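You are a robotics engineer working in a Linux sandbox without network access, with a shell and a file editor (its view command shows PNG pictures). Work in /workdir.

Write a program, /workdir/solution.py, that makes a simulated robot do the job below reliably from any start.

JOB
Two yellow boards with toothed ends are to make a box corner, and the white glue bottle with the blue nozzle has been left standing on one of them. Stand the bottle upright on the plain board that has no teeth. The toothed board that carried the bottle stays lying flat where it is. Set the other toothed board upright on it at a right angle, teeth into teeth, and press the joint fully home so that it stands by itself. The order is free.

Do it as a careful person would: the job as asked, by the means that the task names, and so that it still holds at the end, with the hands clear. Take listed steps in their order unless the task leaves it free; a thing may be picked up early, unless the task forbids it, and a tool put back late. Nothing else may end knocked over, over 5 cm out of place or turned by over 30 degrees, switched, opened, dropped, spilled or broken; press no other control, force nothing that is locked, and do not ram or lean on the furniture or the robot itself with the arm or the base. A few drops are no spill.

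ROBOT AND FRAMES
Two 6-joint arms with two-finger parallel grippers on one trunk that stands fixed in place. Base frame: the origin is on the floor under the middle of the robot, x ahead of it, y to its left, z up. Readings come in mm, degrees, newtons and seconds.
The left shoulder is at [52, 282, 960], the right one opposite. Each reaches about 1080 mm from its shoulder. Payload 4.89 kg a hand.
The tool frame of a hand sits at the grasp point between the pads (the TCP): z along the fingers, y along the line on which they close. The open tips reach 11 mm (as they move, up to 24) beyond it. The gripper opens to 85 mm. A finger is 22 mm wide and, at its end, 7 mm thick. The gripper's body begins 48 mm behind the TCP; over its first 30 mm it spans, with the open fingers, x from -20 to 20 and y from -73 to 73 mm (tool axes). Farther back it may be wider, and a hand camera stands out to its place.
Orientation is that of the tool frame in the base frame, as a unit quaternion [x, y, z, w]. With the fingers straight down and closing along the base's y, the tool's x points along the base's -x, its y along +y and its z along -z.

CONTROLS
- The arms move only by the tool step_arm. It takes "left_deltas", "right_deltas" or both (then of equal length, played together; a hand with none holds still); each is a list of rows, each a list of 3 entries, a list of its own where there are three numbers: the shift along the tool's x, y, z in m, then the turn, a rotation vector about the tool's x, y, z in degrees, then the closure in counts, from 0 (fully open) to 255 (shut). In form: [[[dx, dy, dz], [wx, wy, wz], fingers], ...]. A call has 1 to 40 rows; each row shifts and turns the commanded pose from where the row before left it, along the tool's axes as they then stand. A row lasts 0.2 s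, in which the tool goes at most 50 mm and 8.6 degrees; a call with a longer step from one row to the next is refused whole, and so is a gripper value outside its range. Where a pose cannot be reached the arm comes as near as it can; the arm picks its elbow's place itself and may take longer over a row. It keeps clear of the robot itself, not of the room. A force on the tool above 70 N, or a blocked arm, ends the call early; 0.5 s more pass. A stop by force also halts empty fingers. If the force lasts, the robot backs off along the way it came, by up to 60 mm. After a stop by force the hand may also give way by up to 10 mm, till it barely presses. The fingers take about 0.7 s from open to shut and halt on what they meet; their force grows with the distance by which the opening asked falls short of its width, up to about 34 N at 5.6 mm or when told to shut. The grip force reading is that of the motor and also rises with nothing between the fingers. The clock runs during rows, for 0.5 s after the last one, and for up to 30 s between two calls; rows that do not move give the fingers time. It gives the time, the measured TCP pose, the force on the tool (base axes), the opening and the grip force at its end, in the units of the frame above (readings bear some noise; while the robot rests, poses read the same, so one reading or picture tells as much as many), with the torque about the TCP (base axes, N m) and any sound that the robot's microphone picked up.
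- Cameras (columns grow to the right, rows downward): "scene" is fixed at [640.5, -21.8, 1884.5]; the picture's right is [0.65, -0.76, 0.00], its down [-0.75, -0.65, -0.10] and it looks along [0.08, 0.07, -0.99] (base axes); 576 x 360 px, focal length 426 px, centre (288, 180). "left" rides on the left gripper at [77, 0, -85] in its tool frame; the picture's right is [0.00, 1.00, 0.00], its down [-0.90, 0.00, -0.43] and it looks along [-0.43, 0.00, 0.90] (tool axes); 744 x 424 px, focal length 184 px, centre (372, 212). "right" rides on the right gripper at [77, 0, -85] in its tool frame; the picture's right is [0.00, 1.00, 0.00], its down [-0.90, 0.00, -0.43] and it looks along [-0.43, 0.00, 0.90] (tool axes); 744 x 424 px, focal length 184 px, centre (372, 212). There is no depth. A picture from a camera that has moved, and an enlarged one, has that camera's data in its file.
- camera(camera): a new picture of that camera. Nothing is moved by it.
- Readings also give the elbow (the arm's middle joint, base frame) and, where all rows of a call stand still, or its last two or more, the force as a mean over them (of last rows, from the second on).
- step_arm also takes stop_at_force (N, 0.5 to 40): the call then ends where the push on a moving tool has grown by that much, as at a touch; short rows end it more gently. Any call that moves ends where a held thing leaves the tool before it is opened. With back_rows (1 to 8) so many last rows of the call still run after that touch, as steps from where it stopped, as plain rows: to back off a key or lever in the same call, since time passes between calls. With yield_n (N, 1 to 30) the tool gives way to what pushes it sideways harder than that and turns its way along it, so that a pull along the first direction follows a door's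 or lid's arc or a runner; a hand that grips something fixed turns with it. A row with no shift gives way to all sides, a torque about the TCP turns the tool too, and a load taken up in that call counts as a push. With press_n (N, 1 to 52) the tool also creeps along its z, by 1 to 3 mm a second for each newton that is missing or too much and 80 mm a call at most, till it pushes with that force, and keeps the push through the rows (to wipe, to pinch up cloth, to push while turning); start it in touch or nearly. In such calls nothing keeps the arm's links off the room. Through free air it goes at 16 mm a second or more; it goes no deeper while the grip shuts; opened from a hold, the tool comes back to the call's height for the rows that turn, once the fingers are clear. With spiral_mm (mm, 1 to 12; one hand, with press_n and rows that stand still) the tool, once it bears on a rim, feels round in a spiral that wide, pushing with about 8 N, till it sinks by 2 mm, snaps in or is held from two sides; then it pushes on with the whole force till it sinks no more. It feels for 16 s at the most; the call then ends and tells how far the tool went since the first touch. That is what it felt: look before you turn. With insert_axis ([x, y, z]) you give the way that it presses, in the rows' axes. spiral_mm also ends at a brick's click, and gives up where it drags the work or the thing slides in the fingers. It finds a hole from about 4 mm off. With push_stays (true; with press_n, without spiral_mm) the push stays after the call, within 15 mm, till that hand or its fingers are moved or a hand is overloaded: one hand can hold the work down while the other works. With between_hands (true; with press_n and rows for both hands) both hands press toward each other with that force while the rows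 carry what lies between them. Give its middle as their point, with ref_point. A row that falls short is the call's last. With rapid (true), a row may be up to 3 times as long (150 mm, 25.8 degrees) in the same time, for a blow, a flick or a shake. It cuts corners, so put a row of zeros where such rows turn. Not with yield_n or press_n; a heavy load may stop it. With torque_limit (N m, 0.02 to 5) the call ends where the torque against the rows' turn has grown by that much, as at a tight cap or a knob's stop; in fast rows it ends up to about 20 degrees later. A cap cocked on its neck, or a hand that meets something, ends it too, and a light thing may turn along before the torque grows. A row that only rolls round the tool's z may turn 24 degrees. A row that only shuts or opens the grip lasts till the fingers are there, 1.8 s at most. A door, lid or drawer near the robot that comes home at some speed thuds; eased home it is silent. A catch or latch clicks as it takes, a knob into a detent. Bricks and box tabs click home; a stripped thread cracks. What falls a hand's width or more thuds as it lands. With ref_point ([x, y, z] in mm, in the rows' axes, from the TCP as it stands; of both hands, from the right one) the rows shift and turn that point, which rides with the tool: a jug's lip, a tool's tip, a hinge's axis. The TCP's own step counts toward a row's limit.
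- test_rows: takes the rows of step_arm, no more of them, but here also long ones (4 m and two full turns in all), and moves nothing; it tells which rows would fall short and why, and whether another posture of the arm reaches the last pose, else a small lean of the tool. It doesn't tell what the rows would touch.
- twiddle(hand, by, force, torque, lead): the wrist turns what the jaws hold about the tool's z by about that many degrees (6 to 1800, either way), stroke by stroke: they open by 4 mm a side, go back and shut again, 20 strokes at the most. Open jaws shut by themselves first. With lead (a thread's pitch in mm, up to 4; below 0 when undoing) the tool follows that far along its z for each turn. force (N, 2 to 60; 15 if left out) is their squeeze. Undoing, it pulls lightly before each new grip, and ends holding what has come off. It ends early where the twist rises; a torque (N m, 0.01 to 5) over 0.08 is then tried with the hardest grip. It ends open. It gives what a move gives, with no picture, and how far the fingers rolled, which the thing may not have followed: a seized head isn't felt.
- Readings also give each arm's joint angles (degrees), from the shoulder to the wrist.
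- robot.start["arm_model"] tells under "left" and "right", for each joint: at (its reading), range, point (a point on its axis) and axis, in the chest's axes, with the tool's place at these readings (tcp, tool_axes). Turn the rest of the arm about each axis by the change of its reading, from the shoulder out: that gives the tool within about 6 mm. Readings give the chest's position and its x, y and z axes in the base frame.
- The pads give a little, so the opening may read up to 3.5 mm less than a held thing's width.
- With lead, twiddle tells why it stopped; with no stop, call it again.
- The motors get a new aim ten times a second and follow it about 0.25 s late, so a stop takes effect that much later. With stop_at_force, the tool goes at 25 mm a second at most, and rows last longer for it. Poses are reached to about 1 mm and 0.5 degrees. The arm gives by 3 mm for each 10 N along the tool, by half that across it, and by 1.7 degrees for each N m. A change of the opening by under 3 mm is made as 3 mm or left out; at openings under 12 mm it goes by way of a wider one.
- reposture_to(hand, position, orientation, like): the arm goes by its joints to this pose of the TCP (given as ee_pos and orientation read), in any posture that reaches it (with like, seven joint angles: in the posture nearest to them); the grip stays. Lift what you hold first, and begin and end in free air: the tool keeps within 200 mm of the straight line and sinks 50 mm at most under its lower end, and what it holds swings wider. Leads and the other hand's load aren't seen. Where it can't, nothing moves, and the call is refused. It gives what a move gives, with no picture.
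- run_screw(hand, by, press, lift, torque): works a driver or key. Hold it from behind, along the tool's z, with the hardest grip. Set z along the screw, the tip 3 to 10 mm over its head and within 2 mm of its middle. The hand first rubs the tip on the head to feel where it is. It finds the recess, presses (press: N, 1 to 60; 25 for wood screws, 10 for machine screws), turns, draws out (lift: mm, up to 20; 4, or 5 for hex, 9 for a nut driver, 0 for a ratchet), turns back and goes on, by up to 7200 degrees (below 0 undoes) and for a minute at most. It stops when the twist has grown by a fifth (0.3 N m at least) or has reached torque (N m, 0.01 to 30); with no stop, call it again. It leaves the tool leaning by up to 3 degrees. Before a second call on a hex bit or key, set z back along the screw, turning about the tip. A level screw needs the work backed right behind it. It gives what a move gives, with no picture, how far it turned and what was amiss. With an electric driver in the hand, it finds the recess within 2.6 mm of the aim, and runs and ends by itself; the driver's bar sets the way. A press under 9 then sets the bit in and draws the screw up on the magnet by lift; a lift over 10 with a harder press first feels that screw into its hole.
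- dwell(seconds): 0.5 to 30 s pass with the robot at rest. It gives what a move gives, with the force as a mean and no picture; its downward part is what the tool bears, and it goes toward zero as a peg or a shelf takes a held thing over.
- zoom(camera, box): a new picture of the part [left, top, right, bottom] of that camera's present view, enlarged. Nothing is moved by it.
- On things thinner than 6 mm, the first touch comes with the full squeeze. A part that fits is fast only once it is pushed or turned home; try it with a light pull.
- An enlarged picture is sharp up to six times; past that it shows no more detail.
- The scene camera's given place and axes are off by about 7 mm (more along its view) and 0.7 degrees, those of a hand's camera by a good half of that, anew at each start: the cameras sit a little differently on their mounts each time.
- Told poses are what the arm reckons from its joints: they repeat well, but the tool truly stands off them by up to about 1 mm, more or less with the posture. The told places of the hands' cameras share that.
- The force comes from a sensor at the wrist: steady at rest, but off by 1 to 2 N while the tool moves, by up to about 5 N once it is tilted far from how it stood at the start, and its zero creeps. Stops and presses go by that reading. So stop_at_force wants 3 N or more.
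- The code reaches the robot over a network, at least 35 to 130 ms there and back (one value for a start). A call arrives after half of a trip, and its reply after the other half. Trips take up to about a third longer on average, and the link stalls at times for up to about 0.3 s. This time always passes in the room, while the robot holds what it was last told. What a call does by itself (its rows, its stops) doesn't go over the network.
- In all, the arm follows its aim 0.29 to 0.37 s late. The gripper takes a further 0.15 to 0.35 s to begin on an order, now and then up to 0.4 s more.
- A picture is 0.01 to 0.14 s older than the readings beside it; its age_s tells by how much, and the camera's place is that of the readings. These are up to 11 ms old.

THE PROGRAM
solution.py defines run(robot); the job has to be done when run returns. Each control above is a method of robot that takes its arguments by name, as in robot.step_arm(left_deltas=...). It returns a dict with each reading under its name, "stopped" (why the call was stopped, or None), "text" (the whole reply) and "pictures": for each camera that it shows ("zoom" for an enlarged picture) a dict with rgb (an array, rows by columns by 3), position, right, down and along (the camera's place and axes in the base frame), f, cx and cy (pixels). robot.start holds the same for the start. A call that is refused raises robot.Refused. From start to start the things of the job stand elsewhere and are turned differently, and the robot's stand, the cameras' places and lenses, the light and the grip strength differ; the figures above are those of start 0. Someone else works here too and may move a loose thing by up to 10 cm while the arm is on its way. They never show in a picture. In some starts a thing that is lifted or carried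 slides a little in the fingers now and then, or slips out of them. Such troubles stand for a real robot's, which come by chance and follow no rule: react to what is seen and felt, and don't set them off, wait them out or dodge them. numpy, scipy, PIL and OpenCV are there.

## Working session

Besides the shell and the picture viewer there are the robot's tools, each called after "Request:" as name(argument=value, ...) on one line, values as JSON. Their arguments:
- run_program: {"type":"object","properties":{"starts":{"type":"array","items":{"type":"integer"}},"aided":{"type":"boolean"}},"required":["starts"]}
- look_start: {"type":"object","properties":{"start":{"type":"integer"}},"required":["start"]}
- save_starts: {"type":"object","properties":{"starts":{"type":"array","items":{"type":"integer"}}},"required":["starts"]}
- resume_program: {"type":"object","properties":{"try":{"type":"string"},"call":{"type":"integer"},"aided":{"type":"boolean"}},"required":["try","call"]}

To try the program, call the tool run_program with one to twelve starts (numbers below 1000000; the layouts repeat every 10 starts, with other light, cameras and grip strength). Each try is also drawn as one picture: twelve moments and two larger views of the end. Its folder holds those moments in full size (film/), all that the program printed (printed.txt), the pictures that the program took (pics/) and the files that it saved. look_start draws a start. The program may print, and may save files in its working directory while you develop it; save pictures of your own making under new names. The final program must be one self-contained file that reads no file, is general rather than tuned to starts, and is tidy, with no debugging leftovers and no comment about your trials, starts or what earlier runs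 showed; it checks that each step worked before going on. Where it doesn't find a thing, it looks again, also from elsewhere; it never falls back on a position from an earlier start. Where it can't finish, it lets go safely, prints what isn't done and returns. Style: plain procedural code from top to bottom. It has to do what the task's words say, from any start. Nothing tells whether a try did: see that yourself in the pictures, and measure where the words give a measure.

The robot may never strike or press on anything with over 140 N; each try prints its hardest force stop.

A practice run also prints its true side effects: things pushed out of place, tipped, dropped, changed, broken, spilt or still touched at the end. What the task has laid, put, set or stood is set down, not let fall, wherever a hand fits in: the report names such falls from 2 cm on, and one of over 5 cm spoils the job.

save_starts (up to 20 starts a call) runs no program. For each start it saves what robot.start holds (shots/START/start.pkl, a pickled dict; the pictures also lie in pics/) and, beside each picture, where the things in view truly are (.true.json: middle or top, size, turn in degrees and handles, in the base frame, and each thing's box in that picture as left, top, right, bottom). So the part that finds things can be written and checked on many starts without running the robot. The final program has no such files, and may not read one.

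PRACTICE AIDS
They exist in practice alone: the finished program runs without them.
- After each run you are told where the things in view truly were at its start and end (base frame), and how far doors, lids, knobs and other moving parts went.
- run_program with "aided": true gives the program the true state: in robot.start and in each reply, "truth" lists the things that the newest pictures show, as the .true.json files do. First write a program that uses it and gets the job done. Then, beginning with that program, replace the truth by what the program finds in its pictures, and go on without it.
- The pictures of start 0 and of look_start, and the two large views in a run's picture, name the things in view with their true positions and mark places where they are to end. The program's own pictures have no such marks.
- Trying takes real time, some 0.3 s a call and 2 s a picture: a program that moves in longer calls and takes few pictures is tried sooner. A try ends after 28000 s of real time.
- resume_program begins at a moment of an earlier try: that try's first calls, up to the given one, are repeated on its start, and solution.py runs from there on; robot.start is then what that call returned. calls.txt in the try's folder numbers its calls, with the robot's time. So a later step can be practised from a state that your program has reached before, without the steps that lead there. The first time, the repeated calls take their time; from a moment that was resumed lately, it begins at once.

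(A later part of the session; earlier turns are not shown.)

Request:
run_program(starts=[50283,50284,50285,50286,50287,50288,50289,50290,50291,50292,50293,50294])

```text
start 50283: the program ran to its end; ended at 141 s after 110 calls; force stops 0; side effects: none; picture: runs/045_start50283/film.png
truly, at the start (base frame, mm): glue bottle middle [710.0, 30.0, 976.0], turned -90.0 degrees; uncut blank middle [762.0, 277.0, 879.0], turned -152.0 degrees; yellow pine side board middle [697.0, -10.0, 879.0], turned -90.0 degrees; yellow pine end board middle [865.0, -233.0, 879.0], turned 90.0 degrees
truly, at the end (base frame, mm): glue bottle middle [762.0, 268.0, 976.0], turned -72.0 degrees; uncut blank middle [762.0, 277.0, 879.0], turned -152.0 degrees; yellow pine side board middle [698.0, -10.0, 879.0], turned -90.0 degrees; yellow pine end board middle [697.0, -103.0, 973.0], turned -90.0 degrees

start 50284: the program ran to its end; ended at 157 s after 124 calls; force stops 0; side effects: none; picture: runs/045_start50284/film.png
truly, at the start (base frame, mm): glue bottle middle [660.0, -20.0, 976.0], turned -90.0 degrees; uncut blank middle [744.0, 406.0, 879.0], turned -59.0 degrees; yellow pine side board middle [647.0, -60.0, 879.0], turned -90.0 degrees
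truly, at the end (base frame, mm): glue bottle middle [748.0, 402.0, 976.0], turned -62.0 degrees; uncut blank middle [744.0, 406.0, 879.0], turned -59.0 degrees; yellow pine side board middle [647.0, -60.0, 879.0], turned -90.0 degrees; yellow pine end board middle [647.0, -153.0, 973.0], turned -90.0 degrees

start 50285: the program ran to its end; ended at 147 s after 118 calls; force stops 0; side effects: none; picture: runs/045_start50285/film.png
truly, at the start (base frame, mm): glue bottle middle [710.0, -20.0, 976.0], turned -90.0 degrees; uncut blank middle [745.0, 256.0, 879.0], turned 89.0 degrees; yellow pine side board middle [697.0, -60.0, 879.0], turned -90.0 degrees; yellow pine end board middle [865.0, -283.0, 879.0], turned 90.0 degrees
truly, at the end (base frame, mm): glue bottle middle [748.0, 254.0, 976.0], turned -74.0 degrees; uncut blank middle [745.0, 256.0, 879.0], turned 89.0 degrees; yellow pine side board middle [698.0, -60.0, 879.0], turned -90.0 degrees; yellow pine end board middle [698.0, -153.0, 973.0], turned -90.0 degrees

start 50286: the program ran to its end; ended at 153 s after 118 calls; force stops 0; side effects: none; picture: runs/045_start50286/film.png
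truly, at the start (base frame, mm): glue bottle middle [760.0, 80.0, 976.0], turned -90.0 degrees; uncut blank middle [863.0, 329.0, 879.0], turned 109.0 degrees; yellow pine side board middle [747.0, 40.0, 879.0], turned -90.0 degrees
truly, at the end (base frame, mm): glue bottle middle [866.0, 328.0, 976.0], turned -69.0 degrees; uncut blank middle [863.0, 329.0, 879.0], turned 109.0 degrees; yellow pine side board middle [748.0, 40.0, 879.0], turned -90.0 degrees; yellow pine end board middle [748.0, -53.0, 973.0], turned -90.0 degrees

start 50287: the program ran to its end; ended at 156 s after 118 calls; force stops 0; side effects: none; picture: runs/045_start50287/film.png
truly, at the start (base frame, mm): glue bottle middle [710.0, 30.0, 976.0], turned -90.0 degrees; uncut blank middle [854.0, 377.0, 879.0], turned 51.0 degrees; yellow pine side board middle [697.0, -10.0, 879.0], turned -90.0 degrees
truly, at the end (base frame, mm): glue bottle middle [857.0, 378.0, 976.0], turned -65.0 degrees; uncut blank middle [854.0, 377.0, 879.0], turned 52.0 degrees; yellow pine side board middle [698.0, -10.0, 879.0], turned -90.0 degrees; yellow pine end board middle [698.0, -103.0, 973.0], turned -90.0 degrees

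start 50288: the program ran to its end; ended at 151 s after 121 calls; force stops 0; side effects: none; picture: runs/045_start50288/film.png
truly, at the start (base frame, mm): glue bottle middle [760.0, 80.0, 976.0], turned -90.0 degrees; uncut blank middle [822.0, 318.0, 879.0], turned 52.0 degrees; yellow pine side board middle [747.0, 40.0, 879.0], turned -90.0 degrees; yellow pine end board middle [915.0, -183.0, 879.0], turned 90.0 degrees
truly, at the end (base frame, mm): glue bottle middle [823.0, 310.0, 976.0], turned -70.0 degrees; uncut blank middle [822.0, 318.0, 879.0], turned 52.0 degrees; yellow pine side board middle [748.0, 40.0, 879.0], turned -90.0 degrees; yellow pine end board middle [748.0, -53.0, 973.0], turned -90.0 degrees

start 50289: the program ran to its end; ended at 148 s after 122 calls; force stops 0; side effects: none; picture: runs/045_start50289/film.png
truly, at the start (base frame, mm): glue bottle middle [710.0, 30.0, 976.0], turned -90.0 degrees; uncut blank middle [761.0, 308.0, 879.0], turned -148.0 degrees; yellow pine side board middle [697.0, -10.0, 879.0], turned -90.0 degrees
truly, at the end (base frame, mm): glue bottle middle [766.0, 304.0, 976.0], turned -70.0 degrees; uncut blank middle [761.0, 308.0, 879.0], turned -148.0 degrees; yellow pine side board middle [697.0, -10.0, 879.0], turned -90.0 degrees; yellow pine end board middle [697.0, -103.0, 973.0], turned -90.0 degrees

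start 50290: the program ran to its end; ended at 137 s after 110 calls; force stops 0; side effects: none; picture: runs/045_start50290/film.png
truly, at the start (base frame, mm): glue bottle middle [710.0, 30.0, 976.0], turned -90.0 degrees; uncut blank middle [760.0, 303.0, 879.0], turned 12.0 degrees; yellow pine side board middle [697.0, -10.0, 879.0], turned -90.0 degrees
truly, at the end (base frame, mm): glue bottle middle [760.0, 298.0, 976.0], turned -71.0 degrees; uncut blank middle [760.0, 303.0, 879.0], turned 12.0 degrees; yellow pine side board middle [697.0, -10.0, 879.0], turned -90.0 degrees; yellow pine end board middle [698.0, -103.0, 973.0], turned -90.0 degrees

start 50291: the program ran to its end; ended at 189 s after 154 calls; force stops 0; side effects: none; picture: runs/045_start50291/film.png
truly, at the start (base frame, mm): glue bottle middle [710.0, -20.0, 976.0], turned -90.0 degrees; uncut blank middle [798.0, 259.0, 879.0], turned 178.0 degrees; yellow pine side board middle [697.0, -60.0, 879.0], turned -90.0 degrees; yellow pine end board middle [865.0, -283.0, 879.0], turned 90.0 degrees
truly, at the end (base frame, mm): glue bottle middle [800.0, 251.0, 976.0], turned -73.0 degrees; uncut blank middle [798.0, 259.0, 879.0], turned 178.0 degrees; yellow pine side board middle [697.0, -60.0, 879.0], turned -90.0 degrees; yellow pine end board middle [697.0, -153.0, 973.0], turned -90.0 degrees

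start 50292: the program ran to its end; ended at 178 s after 152 calls; force stops 0; side effects: none; picture: runs/045_start50292/film.png
truly, at the start (base frame, mm): glue bottle middle [760.0, 30.0, 976.0], turned -90.0 degrees; uncut blank middle [809.0, 482.0, 879.0], turned -72.0 degrees; yellow pine side board middle [747.0, -10.0, 879.0], turned -90.0 degrees
truly, at the end (base frame, mm): glue bottle middle [813.0, 478.0, 976.0], turned -56.0 degrees; uncut blank middle [809.0, 482.0, 879.0], turned -72.0 degrees; yellow pine side board middle [747.0, -10.0, 879.0], turned -90.0 degrees; yellow pine end board middle [747.0, -103.0, 973.0], turned -90.0 degrees

start 50293: the program ran to its end; ended at 143 s after 109 calls; force stops 0; side effects: none; picture: runs/045_start50293/film.png
truly, at the start (base frame, mm): glue bottle middle [710.0, 30.0, 976.0], turned -90.0 degrees; uncut blank middle [762.0, 277.0, 879.0], turned -152.0 degrees; yellow pine side board middle [697.0, -10.0, 879.0], turned -90.0 degrees
truly, at the end (base frame, mm): glue bottle middle [756.0, 238.0, 976.0], turned -74.0 degrees; uncut blank middle [762.0, 277.0, 879.0], turned -152.0 degrees; yellow pine side board middle [698.0, -10.0, 879.0], turned -90.0 degrees; yellow pine end board middle [698.0, -103.0, 973.0], turned -90.0 degrees

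start 50294: the program ran to its end; ended at 82 s after 82 calls; force stops 0; side effects: glue tipped; glue was dropped, not set down; glue bottle was let fall 5 cm into its place; picture: runs/045_start50294/film.png
truly, at the start (base frame, mm): glue bottle middle [660.0, -20.0, 976.0], turned -90.0 degrees; uncut blank middle [744.0, 406.0, 879.0], turned -60.0 degrees; yellow pine side board middle [647.0, -60.0, 879.0], turned -90.0 degrees; yellow pine end board middle [815.0, -283.0, 879.0], turned 90.0 degrees
truly, at the end (base frame, mm): glue bottle middle [669.0, 177.0, 891.0], turned 22.0 degrees; uncut blank middle [744.0, 406.0, 879.0], turned -60.0 degrees; yellow pine side board middle [647.0, -60.0, 879.0], turned -90.0 degrees; yellow pine end board middle [815.0, -283.0, 879.0], turned 90.0 degrees
Not done: the bottle is not seen standing on the plain board.
Not done: the toothed boards are not joined.
```

```bash
cd /workdir && ls && ls runs/045_start50294 && cat runs/045_start50294/log.txt | head -100; cat runs/045_start50294/printed.txt
```

```text
dev
m.png
m0.png
m1.png
pics
runs
shots
solution.py
src
src_v1
src_v2
src_v3
src_v4
src_v5
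src_v6
src_v7
src_v8
start0
calls.txt
film
film.png
log.txt
pics
printed.txt
solution.py
   1.7 move right [619.7, -250.4, 1200.2] off [-0.3, -0.4, 0.2] [-0.02, 0.04, 0.11] F [-0.5, 0.6, -1.2] w 85.3 
   3.5 move left [600.1, 219.8, 1229.6] off [0.1, -0.2, -0.4] [-0.04, 0.32, 0.23] F [-1.0, 1.1, 0.3] w 85.3 
   3.5 first spot [663.14, -18.55, 890.06]
   3.5 search left flat 0.5 [650.0, -150.0, 880.48] 0.9 [653.69, -152.97, 877.57] -89.95 1.0
   3.5 sight right flat 0.84 0.7 [649.66, -154.15, 881.49] est [649.12, -153.39, 879.24] -90.03 1.0 mount [-0.5, -1.02, 1.88, 0.19, 0.18, 0.07]
   3.5 align flat 1.0 [-2.69, -12.85, 2.39] [3.18, -1.58, 1.21, 0.25, 0.41, -0.39]
   7.1 move right [620.0, -250.4, 1199.9] off [0.0, -0.4, -0.1] [-0.02, -0.07, 0.11] F [-0.6, 0.2, -1.4] w 85.3 
   7.1 search right loose 0.63 [818.0, -192.0, 879.38] 0.98 [817.16, -191.4, 878.98] 89.89 1.0
   7.1 align loose 0.81 [-0.95, 0.47, -1.6] [4.94, -5.71, 1.45, -0.01, 0.31, -0.38]
  10.6 move left [600.0, 220.6, 1230.8] off [0.0, 0.6, 0.8] [0.07, -0.49, -0.34] F [-0.6, 0.8, 0.2] w 85.3 
  10.6 plain left [746.0, 404.0, 878.95] -> [747.06, 404.47, 878.78] 120.37 0.97
  10.6 survey [747.06, 404.47, 878.95] [663.14, -23.74, 885.76]
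  16.1 move left [663.1, 95.7, 1175.0] off [-0.04, -0.56, -0.76] [0.0, 0.2, 0.11] F [0.8, -0.6, 0.6] w 85.3 
  16.1 sight left flat 0.98 0.77 [650.06, -150.62, 877.12] est [648.21, -152.83, 877.43] -90.04 1.0 mount [1.03, -0.72, -1.31, 0.51, -0.13, -0.04]
  16.1 two views [660.85, -19.96, 886.52] 0.38
  19.6 move left [661.1, 145.7, 1046.2] off [0.25, -0.09, -0.46] [-0.19, 0.11, 0.02] F [0.4, -0.7, 2.0] w 85.3 
  19.6 sight left flat 0.81 0.65 [648.06, -153.4, 878.18] est [647.65, -152.3, 878.43] -90.06 1.0 mount [1.51, -0.26, -2.35, 0.5, -0.13, -0.01]
  19.6 bottle [660.45, -19.08, 888.49] 0.23
  22.2 move left [660.1, 57.5, 986.1] off [-0.35, 0.1, -0.05] [0.1, -0.05, -0.07] F [1.0, -0.7, 2.0] w 85.3 
  22.2 bottle [660.2, -15.5, 889.75] 0.18
  24.0 move left [660.0, -9.3, 961.6] off [-0.2, 0.2, -0.15] [-0.12, -0.27, -0.11] F [1.2, -0.4, 1.9] w 85.3 
  24.0 bottle [660.29, -16.88, 888.89] 0.11
  26.5 move left [660.1, -9.1, 961.6] off [0.1, 0.2, 0.0] [0.05, 0.09, -0.16] F [1.2, -0.9, 1.8] w 41.1 
  26.5 held [9.33, 0.0, -73.01, 1.19] 0.12
  27.9 move left [660.2, -9.2, 973.4] off [0.1, -0.1, 0.64] [0.07, -0.07, 0.05] F [0.9, -0.8, -1.2] w 41.1 
  27.9 held [8.88, -0.01, -73.22, 0.86] 0.11
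  30.4 move left [666.1, 22.9, 973.9] off [-0.41, -0.48, 0.87] [-0.18, -0.09, -0.03] F [0.6, -2.0, 4.2] w 42.2 
  30.4 held [14.66, 0.02, -84.52, -0.6] 0.18
  31.7 move left [666.8, 23.8, 983.3] off [0.7, 0.9, -1.33] [0.18, 0.05, 0.07] F [1.2, -0.3, -1.2] w 42.2 
  31.7 held [15.09, 0.11, -84.77, -0.25] 0.17
  33.4 move left [672.3, 55.9, 985.7] off [-0.58, -0.81, 0.91] [-0.06, 0.1, 0.25] F [-0.2, -1.8, 3.6] w 42.5 
  33.4 held [14.62, 0.55, -96.18, -0.14] 0.15
  34.8 move left [672.2, 56.2, 995.2] off [-0.1, 0.3, -0.97] [0.29, -0.06, 0.05] F [0.6, -0.8, -0.9] w 42.5 
  34.8 held [14.51, 0.97, -96.02, -0.84] 0.16
  37.0 move left [678.5, 89.8, 997.3] off [0.16, 0.84, 1.12] [-0.52, 0.03, -0.2] F [0.9, -0.3, 1.9] w 32.0 stopped in row 4 (left hand): the held thing left the tool; the commanded pose is now the measured one
  37.0 held [-16.49, 0.58, -110.52, 30.18] 0.48
  39.9 move left [678.5, 89.0, 1009.9] off [0.0, -0.8, -0.58] [-0.18, -0.09, 0.03] F [0.3, -0.3, -1.7] w 31.6 
  39.9 held [25.29, 0.52, -111.32, 65.37] 0.32
  44.1 move left [678.8, 89.4, 1011.5] off [0.3, 0.4, 0.23] [-0.21, 0.13, 0.06] F [-0.4, 0.7, -3.7] w 31.3 
  44.1 held [-17.77, -0.38, -115.49, 2.42] 0.48
  45.9 move left [688.7, 122.8, 1015.2] off [-0.03, -0.53, 0.6] [0.29, -0.21, -0.25] F [0.2, 0.1, -3.4] w 31.3 
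  45.9 held [-18.61, -0.3, -114.59, 1.33] 0.44
  50.2 move left [688.7, 123.1, 967.5] off [0.0, 0.3, 0.3] [0.16, 0.15, 0.04] F [-0.2, 0.4, -3.2] w 31.3 
  52.0 move left [688.9, 123.1, 967.3] off [0.2, 0.0, -0.2] [-0.24, -0.07, -0.02] F [-0.4, 0.2, -0.3] w 85.3 
  54.7 move left [686.8, 76.1, 1211.3] off [0.21, -0.41, -6.66] [-0.1, -0.06, -0.1] F [-0.1, 0.0, -0.5] w 85.3 
  58.3 move left [599.6, 219.5, 1230.3] off [-0.4, -0.5, 0.3] [0.32, -0.15, 0.18] F [-0.7, 0.5, 0.6] w 85.3 
  58.3 plain left [747.06, 404.47, 878.43] -> [744.69, 407.22, 878.29] 120.42 0.96
  58.3 survey [744.69, 407.22, 878.43] None
  60.5 move left [679.0, 370.6, 1199.6] off [-1.0, 0.6, -0.4] [0.01, 0.18, -0.11] F [-0.4, 0.5, 0.5] w 85.3 
  60.5 plain left [744.69, 407.22, 878.43] -> [744.18, 406.96, 878.76] 120.42 0.98
  60.5 survey [744.18, 406.96, 878.43] None
  63.4 move left [560.5, 129.8, 1240.5] off [0.5, -0.2, 0.5] [-0.1, -0.23, 0.07] F [-0.5, 1.4, 1.1] w 85.3 
  63.4 plain left [744.18, 406.96, 878.43] -> [744.86, 406.84, 878.72] 120.38 0.95
  63.4 survey [744.86, 406.84, 878.43] None
  65.3 move left [599.7, 220.2, 1229.6] off [-0.3, 0.2, -0.4] [-0.13, 0.21, 0.09] F [-0.6, 1.2, 0.0] w 85.3 
  65.3 plain left [744.86, 406.84, 878.43] -> [745.11, 406.99, 878.85] 120.4 0.97
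  65.3 survey [745.11, 406.99, 878.43] None
  67.5 move left [680.5, 369.8, 1200.3] off [0.5, -0.2, 0.3] [0.13, 0.07, -0.1] F [-0.3, 0.7, 0.2] w 85.3 
  67.5 plain left [745.11, 406.99, 878.43] -> [744.41, 406.84, 878.61] 120.42 0.97
  67.5 survey [744.41, 406.84, 878.43] None
  70.5 move left [560.4, 129.6, 1240.0] off [0.4, -0.4, 0.0] [-0.01, -0.24, 0.21] F [-0.2, 0.9, 0.4] w 85.3 
  70.5 plain left [744.41, 406.84, 878.43] -> [744.89, 406.63, 878.89] 120.39 0.96
  70.5 survey [744.89, 406.63, 878.43] None
  72.3 move left [600.5, 220.2, 1230.1] off [0.5, 0.2, 0.1] [0.16, 0.21, -0.2] F [-0.3, 1.2, 0.3] w 85.3 
  72.3 plain left [744.89, 406.63, 878.43] -> [744.92, 407.09, 878.76] 120.38 0.97
  72.3 survey [744.92, 407.09, 878.43] None
  74.6 move left [679.6, 370.2, 1199.4] off [-0.4, 0.2, -0.6] [-0.34, 0.07, -0.04] F [0.2, 0.3, 0.2] w 85.3 
  74.6 plain left [744.92, 407.09, 878.43] -> [744.54, 406.67, 878.64] 120.4 0.98
  74.6 survey [744.54, 406.67, 878.43] None
  77.5 move left [559.7, 129.2, 1239.1] off [-0.3, -0.8, -0.9] [0.21, 0.18, -0.0] F [-0.5, 1.2, 0.8] w 85.3 
  77.5 plain left [744.54, 406.67, 878.43] -> [744.88, 406.65, 878.49] 120.4 0.95
  77.5 survey [744.88, 406.65, 878.43] None
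  79.4 move left [600.3, 220.2, 1230.1] off [0.3, 0.2, 0.1] [-0.02, -0.26, 0.11] F [-0.5, 0.7, 0.4] w 85.3 
  79.4 plain left [744.88, 406.65, 878.43] -> [744.88, 406.81, 878.83] 120.39 0.98
  79.4 survey [744.88, 406.81, 878.43] None
  81.7 move left [680.1, 369.9, 1200.0] off [0.1, -0.1, 0.0] [-0.1, -0.06, -0.13] F [-0.3, 0.2, 0.0] w 85.3 
  81.7 plain left [744.88, 406.81, 878.43] -> [744.31, 406.76, 878.77] 120.44 0.97
  81.7 survey [744.31, 406.76, 878.43] None
  81.7 END False False
Not done: the bottle is not seen standing on the plain board.
Not done: the toothed boards are not joined.
```

```bash
cd /workdir && cp -r src src_v9 && wc -l src/* && cat src/a_head.py src/h_carry.py
```

```text
  101 src/a_head.py
  163 src/b_edges.py
   71 src/c_search.py
   82 src/d_learn.py
   89 src/e_bottle.py
  110 src/f_arms.py
  171 src/g_find.py
  125 src/h_carry.py
  366 src/i_join.py
   31 src/j_run.py
 1309 total
"""Stand the glue bottle on the plain board and join the two toothed boards into a box corner.

The left hand moves the bottle and then watches the joint; the right hand stands the loose
board up and presses it in. Lengths are in mm and angles in degrees, in the base frame.
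A pose is a pair (position, 3 x 3 matrix whose columns are the axes).
"""
from contextlib import suppress

import cv2
import numpy as np
from scipy.optimize import least_squares
from scipy.spatial.transform import Rotation

# The boards. A toothed board's frame sits in the middle of its row of teeth:
# x along the row (a tooth lies at the +x edge), y toward the tips, z across the thickness.
WIDTH, LENGTH, THICK = 165.1, 205.0, 19.05
TEETH, PITCH, DEPTH, PLAY = 13, 12.7, 19.05, 0.06
BACK = DEPTH / 2 - LENGTH

X, Y, UP = np.eye(3)


# ---------------------------------------------------------------- geometry

def unit(v):
    return np.asarray(v, float) / np.linalg.norm(v)


def turn(degrees):
    """The rotation matrix of a rotation vector."""
    return Rotation.from_rotvec(np.radians(degrees)).as_matrix()


def turn_of(R):
    """The rotation vector of a rotation matrix."""
    return np.degrees(Rotation.from_matrix(R).as_rotvec())


def heading(azimuth):
    return turn(azimuth * UP) @ X


def azimuth_of(v):
    return np.degrees(np.arctan2(v[1], v[0]))


def level(v):
    return np.asarray(v, float) * [1, 1, 0]


def frame(z, x):
    """Axes with the given z, and with x as near to the given one as can be."""
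    z = unit(z)
    x = unit(x - z * (x @ z))
    return np.column_stack([x, np.cross(z, x), z])


def lattice(axes, spans, step):
    """Shifts on a regular grid along the given axes, up to the span either way."""
    lines = [step * np.arange(-(span // step), span // step + 1) for span in spans]
    return np.stack([g.ravel() for g in np.meshgrid(*lines)], 1) @ np.array(axes, float)


def swung(pose, axis, angles, pivot=None):
    """A pose turned by each of the angles about an axis, through its own origin or through the pivot."""
    p, R = pose
    pivot = p if pivot is None else pivot
    return [(pivot + turn(angle * axis) @ (p - pivot), turn(angle * axis) @ R) for angle in angles]


def board_shape(outline, blocks):
    """A board's edges (from a to b) and the solid blocks (low to high) that may hide them."""
    corners = np.array(outline, float)
    following = np.roll(corners, -1, axis=0)
    half = np.full(len(corners), THICK / 2)
    x0, x1, y0, y1 = np.array(blocks, float).T
    z = np.full(len(x0), THICK / 2)
    return {'a': np.vstack([np.c_[corners, half], np.c_[corners, -half], np.c_[corners, half]]),
            'b': np.vstack([np.c_[following, half], np.c_[following, -half], np.c_[corners, -half]]),
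            'low': np.c_[x0, y0, -z], 'high': np.c_[x1, y1, z]}


def toothed_shape():
    root, tip, side = -DEPTH / 2, DEPTH / 2, WIDTH / 2
    outline = [(-side, root), (-side, BACK), (side, BACK)]
    blocks = [(-side, side, BACK, root)]
    for k in range(TEETH):
        x1 = side - k * PITCH - PLAY
        x0 = x1 - PITCH / 2 + 2 * PLAY
        outline += [(x1, root), (x1, tip), (x0, tip), (x0, root)]
        blocks.append((x0, x1, root - 1, tip))
    return board_shape(outline, blocks)


def plain_shape():
    x, y = WIDTH / 2, LENGTH / 2
    return board_shape([(-x, -y), (x, -y), (x, y), (-x, y)], [(-x, x, -y, y)])


TOOTHED, PLAIN = toothed_shape(), plain_shape()



# ---------------------------------------------------------------- moving the bottle

LEFT_SHOULDER = np.array([52, 282, 960.0])
GRIP_HEIGHT, GRIP_TILT, SHORT_OF_MIDDLE, CLEARANCE = 72, 70, 6, 12


def handy_azimuth(point):
    """Where the left hand best points when it lies low near this point."""
    return azimuth_of(point - LEFT_SHOULDER) - 72


def bottle_grip(foot, azimuth, back=0):
    """The tool's pose around the bottle's body, or so far back from it."""
    R = leaning(azimuth, GRIP_TILT, 1)
    return foot + GRIP_HEIGHT * UP - SHORT_OF_MIDDLE * heading(azimuth) - back * R[:, 2], R


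def side_to_take(views, foot):
    """The handiest azimuth from which the fingers close squarely on the bottle."""
    long_side = bottle_azimuth([pic for pic, _ in views], foot)
    return long_side + 90 * round((handy_azimuth(foot) - long_side) / 90)


def set_down(robot, hand):
    """If the fingers are shut on something, lower it until it touches down."""
    if NOW['grip'][hand] == SHUT and opening(hand) > 10:
        nudge(robot, hand, -48 * UP, pace=3, stop_at_force=4)


def take_bottle(robot, foot, first):
    """Measure the bottle from a second side, come in on it step by step and grip it. True if it is held."""
    azimuth = side_to_take([first], foot)
    move(robot, 'left', (foot - 120 * heading(azimuth) + 290 * UP, leaning(azimuth, 30, 1)), grip=OPEN)
    sight(robot, 'left', 'flat')
    foot, second = see_bottle(robot)
    if foot is None:
        return False
    views = [(corrected(pic), outline) for pic, outline in (first, second)]
    foot, misfit = fit_standing(views, foot, [30, 30, 30])
    note('two views', foot, float(misfit))  #dev
    if misfit > 1:
        return False
    azimuth, on_bench = side_to_take(views, foot), foot[2] < board_top() - THICK / 2
    far, R = bottle_grip(foot, azimuth, 170)
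    move(robot, 'left', (far + 130 * UP, R), (far + 30 * UP, R))
    sight(robot, 'left', 'flat')
    foot = level(foot) + (board_top() - THICK * on_bench) * UP
    for back, leeway in ((None, 30), (75, 20), (0, 9)):
        if back is not None and not move(robot, 'left', bottle_grip(foot, azimuth, back), pace=20):
            return False
        seen = see_bottle_near(robot, foot)
        if seen is None or np.linalg.norm(seen - foot) > leeway:
            return False
        foot = seen
    fingers(robot, 'left', SHUT)
    return 30 < opening('left') < 75


def firm_ground(foot, plain):
    """Whether the bottle would keep standing if it were set down here, and not tip over a board's edge."""
    room = max(inside(board, foot) for board in (plain, middle(KNOWN['flat'])))
    return room > 16 or room < -36 or foot[2] < board_top() - 14


def carry_bottle(robot, plain):
    """Carry the gripped bottle low and upright to the plain board's middle, or until it has slid in the fingers."""
    checked = False
    for _ in range(40):
        foot, lean = see_bottle_held(robot)
        if foot is None or opening('left') < 12:
            return
        p, R = tool('left')
        azimuth, tilt = azimuth_of(R[:, 2]), np.degrees(np.arccos(-R[2, 2]))
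        slid = np.linalg.norm(bottle_grip(foot, azimuth)[0] - p) > 18 or abs(tilt - GRIP_TILT) > 6
        righting = min(-lean, 85 - tilt)
        way, rise = level(plain[0] - foot), board_top() + CLEARANCE - foot[2]
        distance = np.linalg.norm(way)
        if abs(righting) > 8:
            Q = turn(righting * R[:, 1])
            raised = level(p) + (board_top() + CLEARANCE + (Q @ (p - foot))[2]) * UP
            move(robot, 'left', (raised, R), (raised, Q @ R), pace=12, swing=5)
        elif slid and firm_ground(foot, plain):
            return
        elif distance < 10:
            seen = None if checked else see_plain(robot, ['right'], plain)
            if seen is None or np.linalg.norm(seen[0] - plain[0]) < 25:
                return
            plain, checked = seen, True
        elif rise > 4:
            nudge(robot, 'left', rise * UP, pace=12)
        else:
            part = 1 / np.ceil(distance / 35)
            Q = turn(part * np.clip(handy_azimuth(plain[0]) - azimuth, -distance / 4, distance / 4) * UP)
            move(robot, 'left', (foot + part * way + Q @ (p - foot) + rise * UP, Q @ R), pace=12)


def leave_bottle(robot):
    """Set the bottle down, open the left hand and draw it back and up."""
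    set_down(robot, 'left')
    fingers(robot, 'left', OPEN)
    p, R = tool('left')
    if p[2] < board_top() + 250:
        back = p - 110 * R[:, 2]
        move(robot, 'left', (back, R), (level(back) + (board_top() + 330) * UP, R), pace=30)


def move_bottle(robot, plain):
    """See to it that the bottle stands well inside the plain board. Gives that board's pose, or None."""
    blind = 0
    for _ in range(12):
        move(robot, 'left', OUTLOOKS['left'][blind % 3])
        plain = see_plain(robot, ['left', 'scene'], plain)
        foot, view = see_bottle(robot)
        note('survey', None if plain is None else plain[0], foot)  #dev
        if plain is None or foot is None:
            blind += 1
        elif inside(plain, foot) > 45:
            return plain
        else:
            if take_bottle(robot, foot, view):
                carry_bottle(robot, plain)
            leave_bottle(robot)
    return None
```

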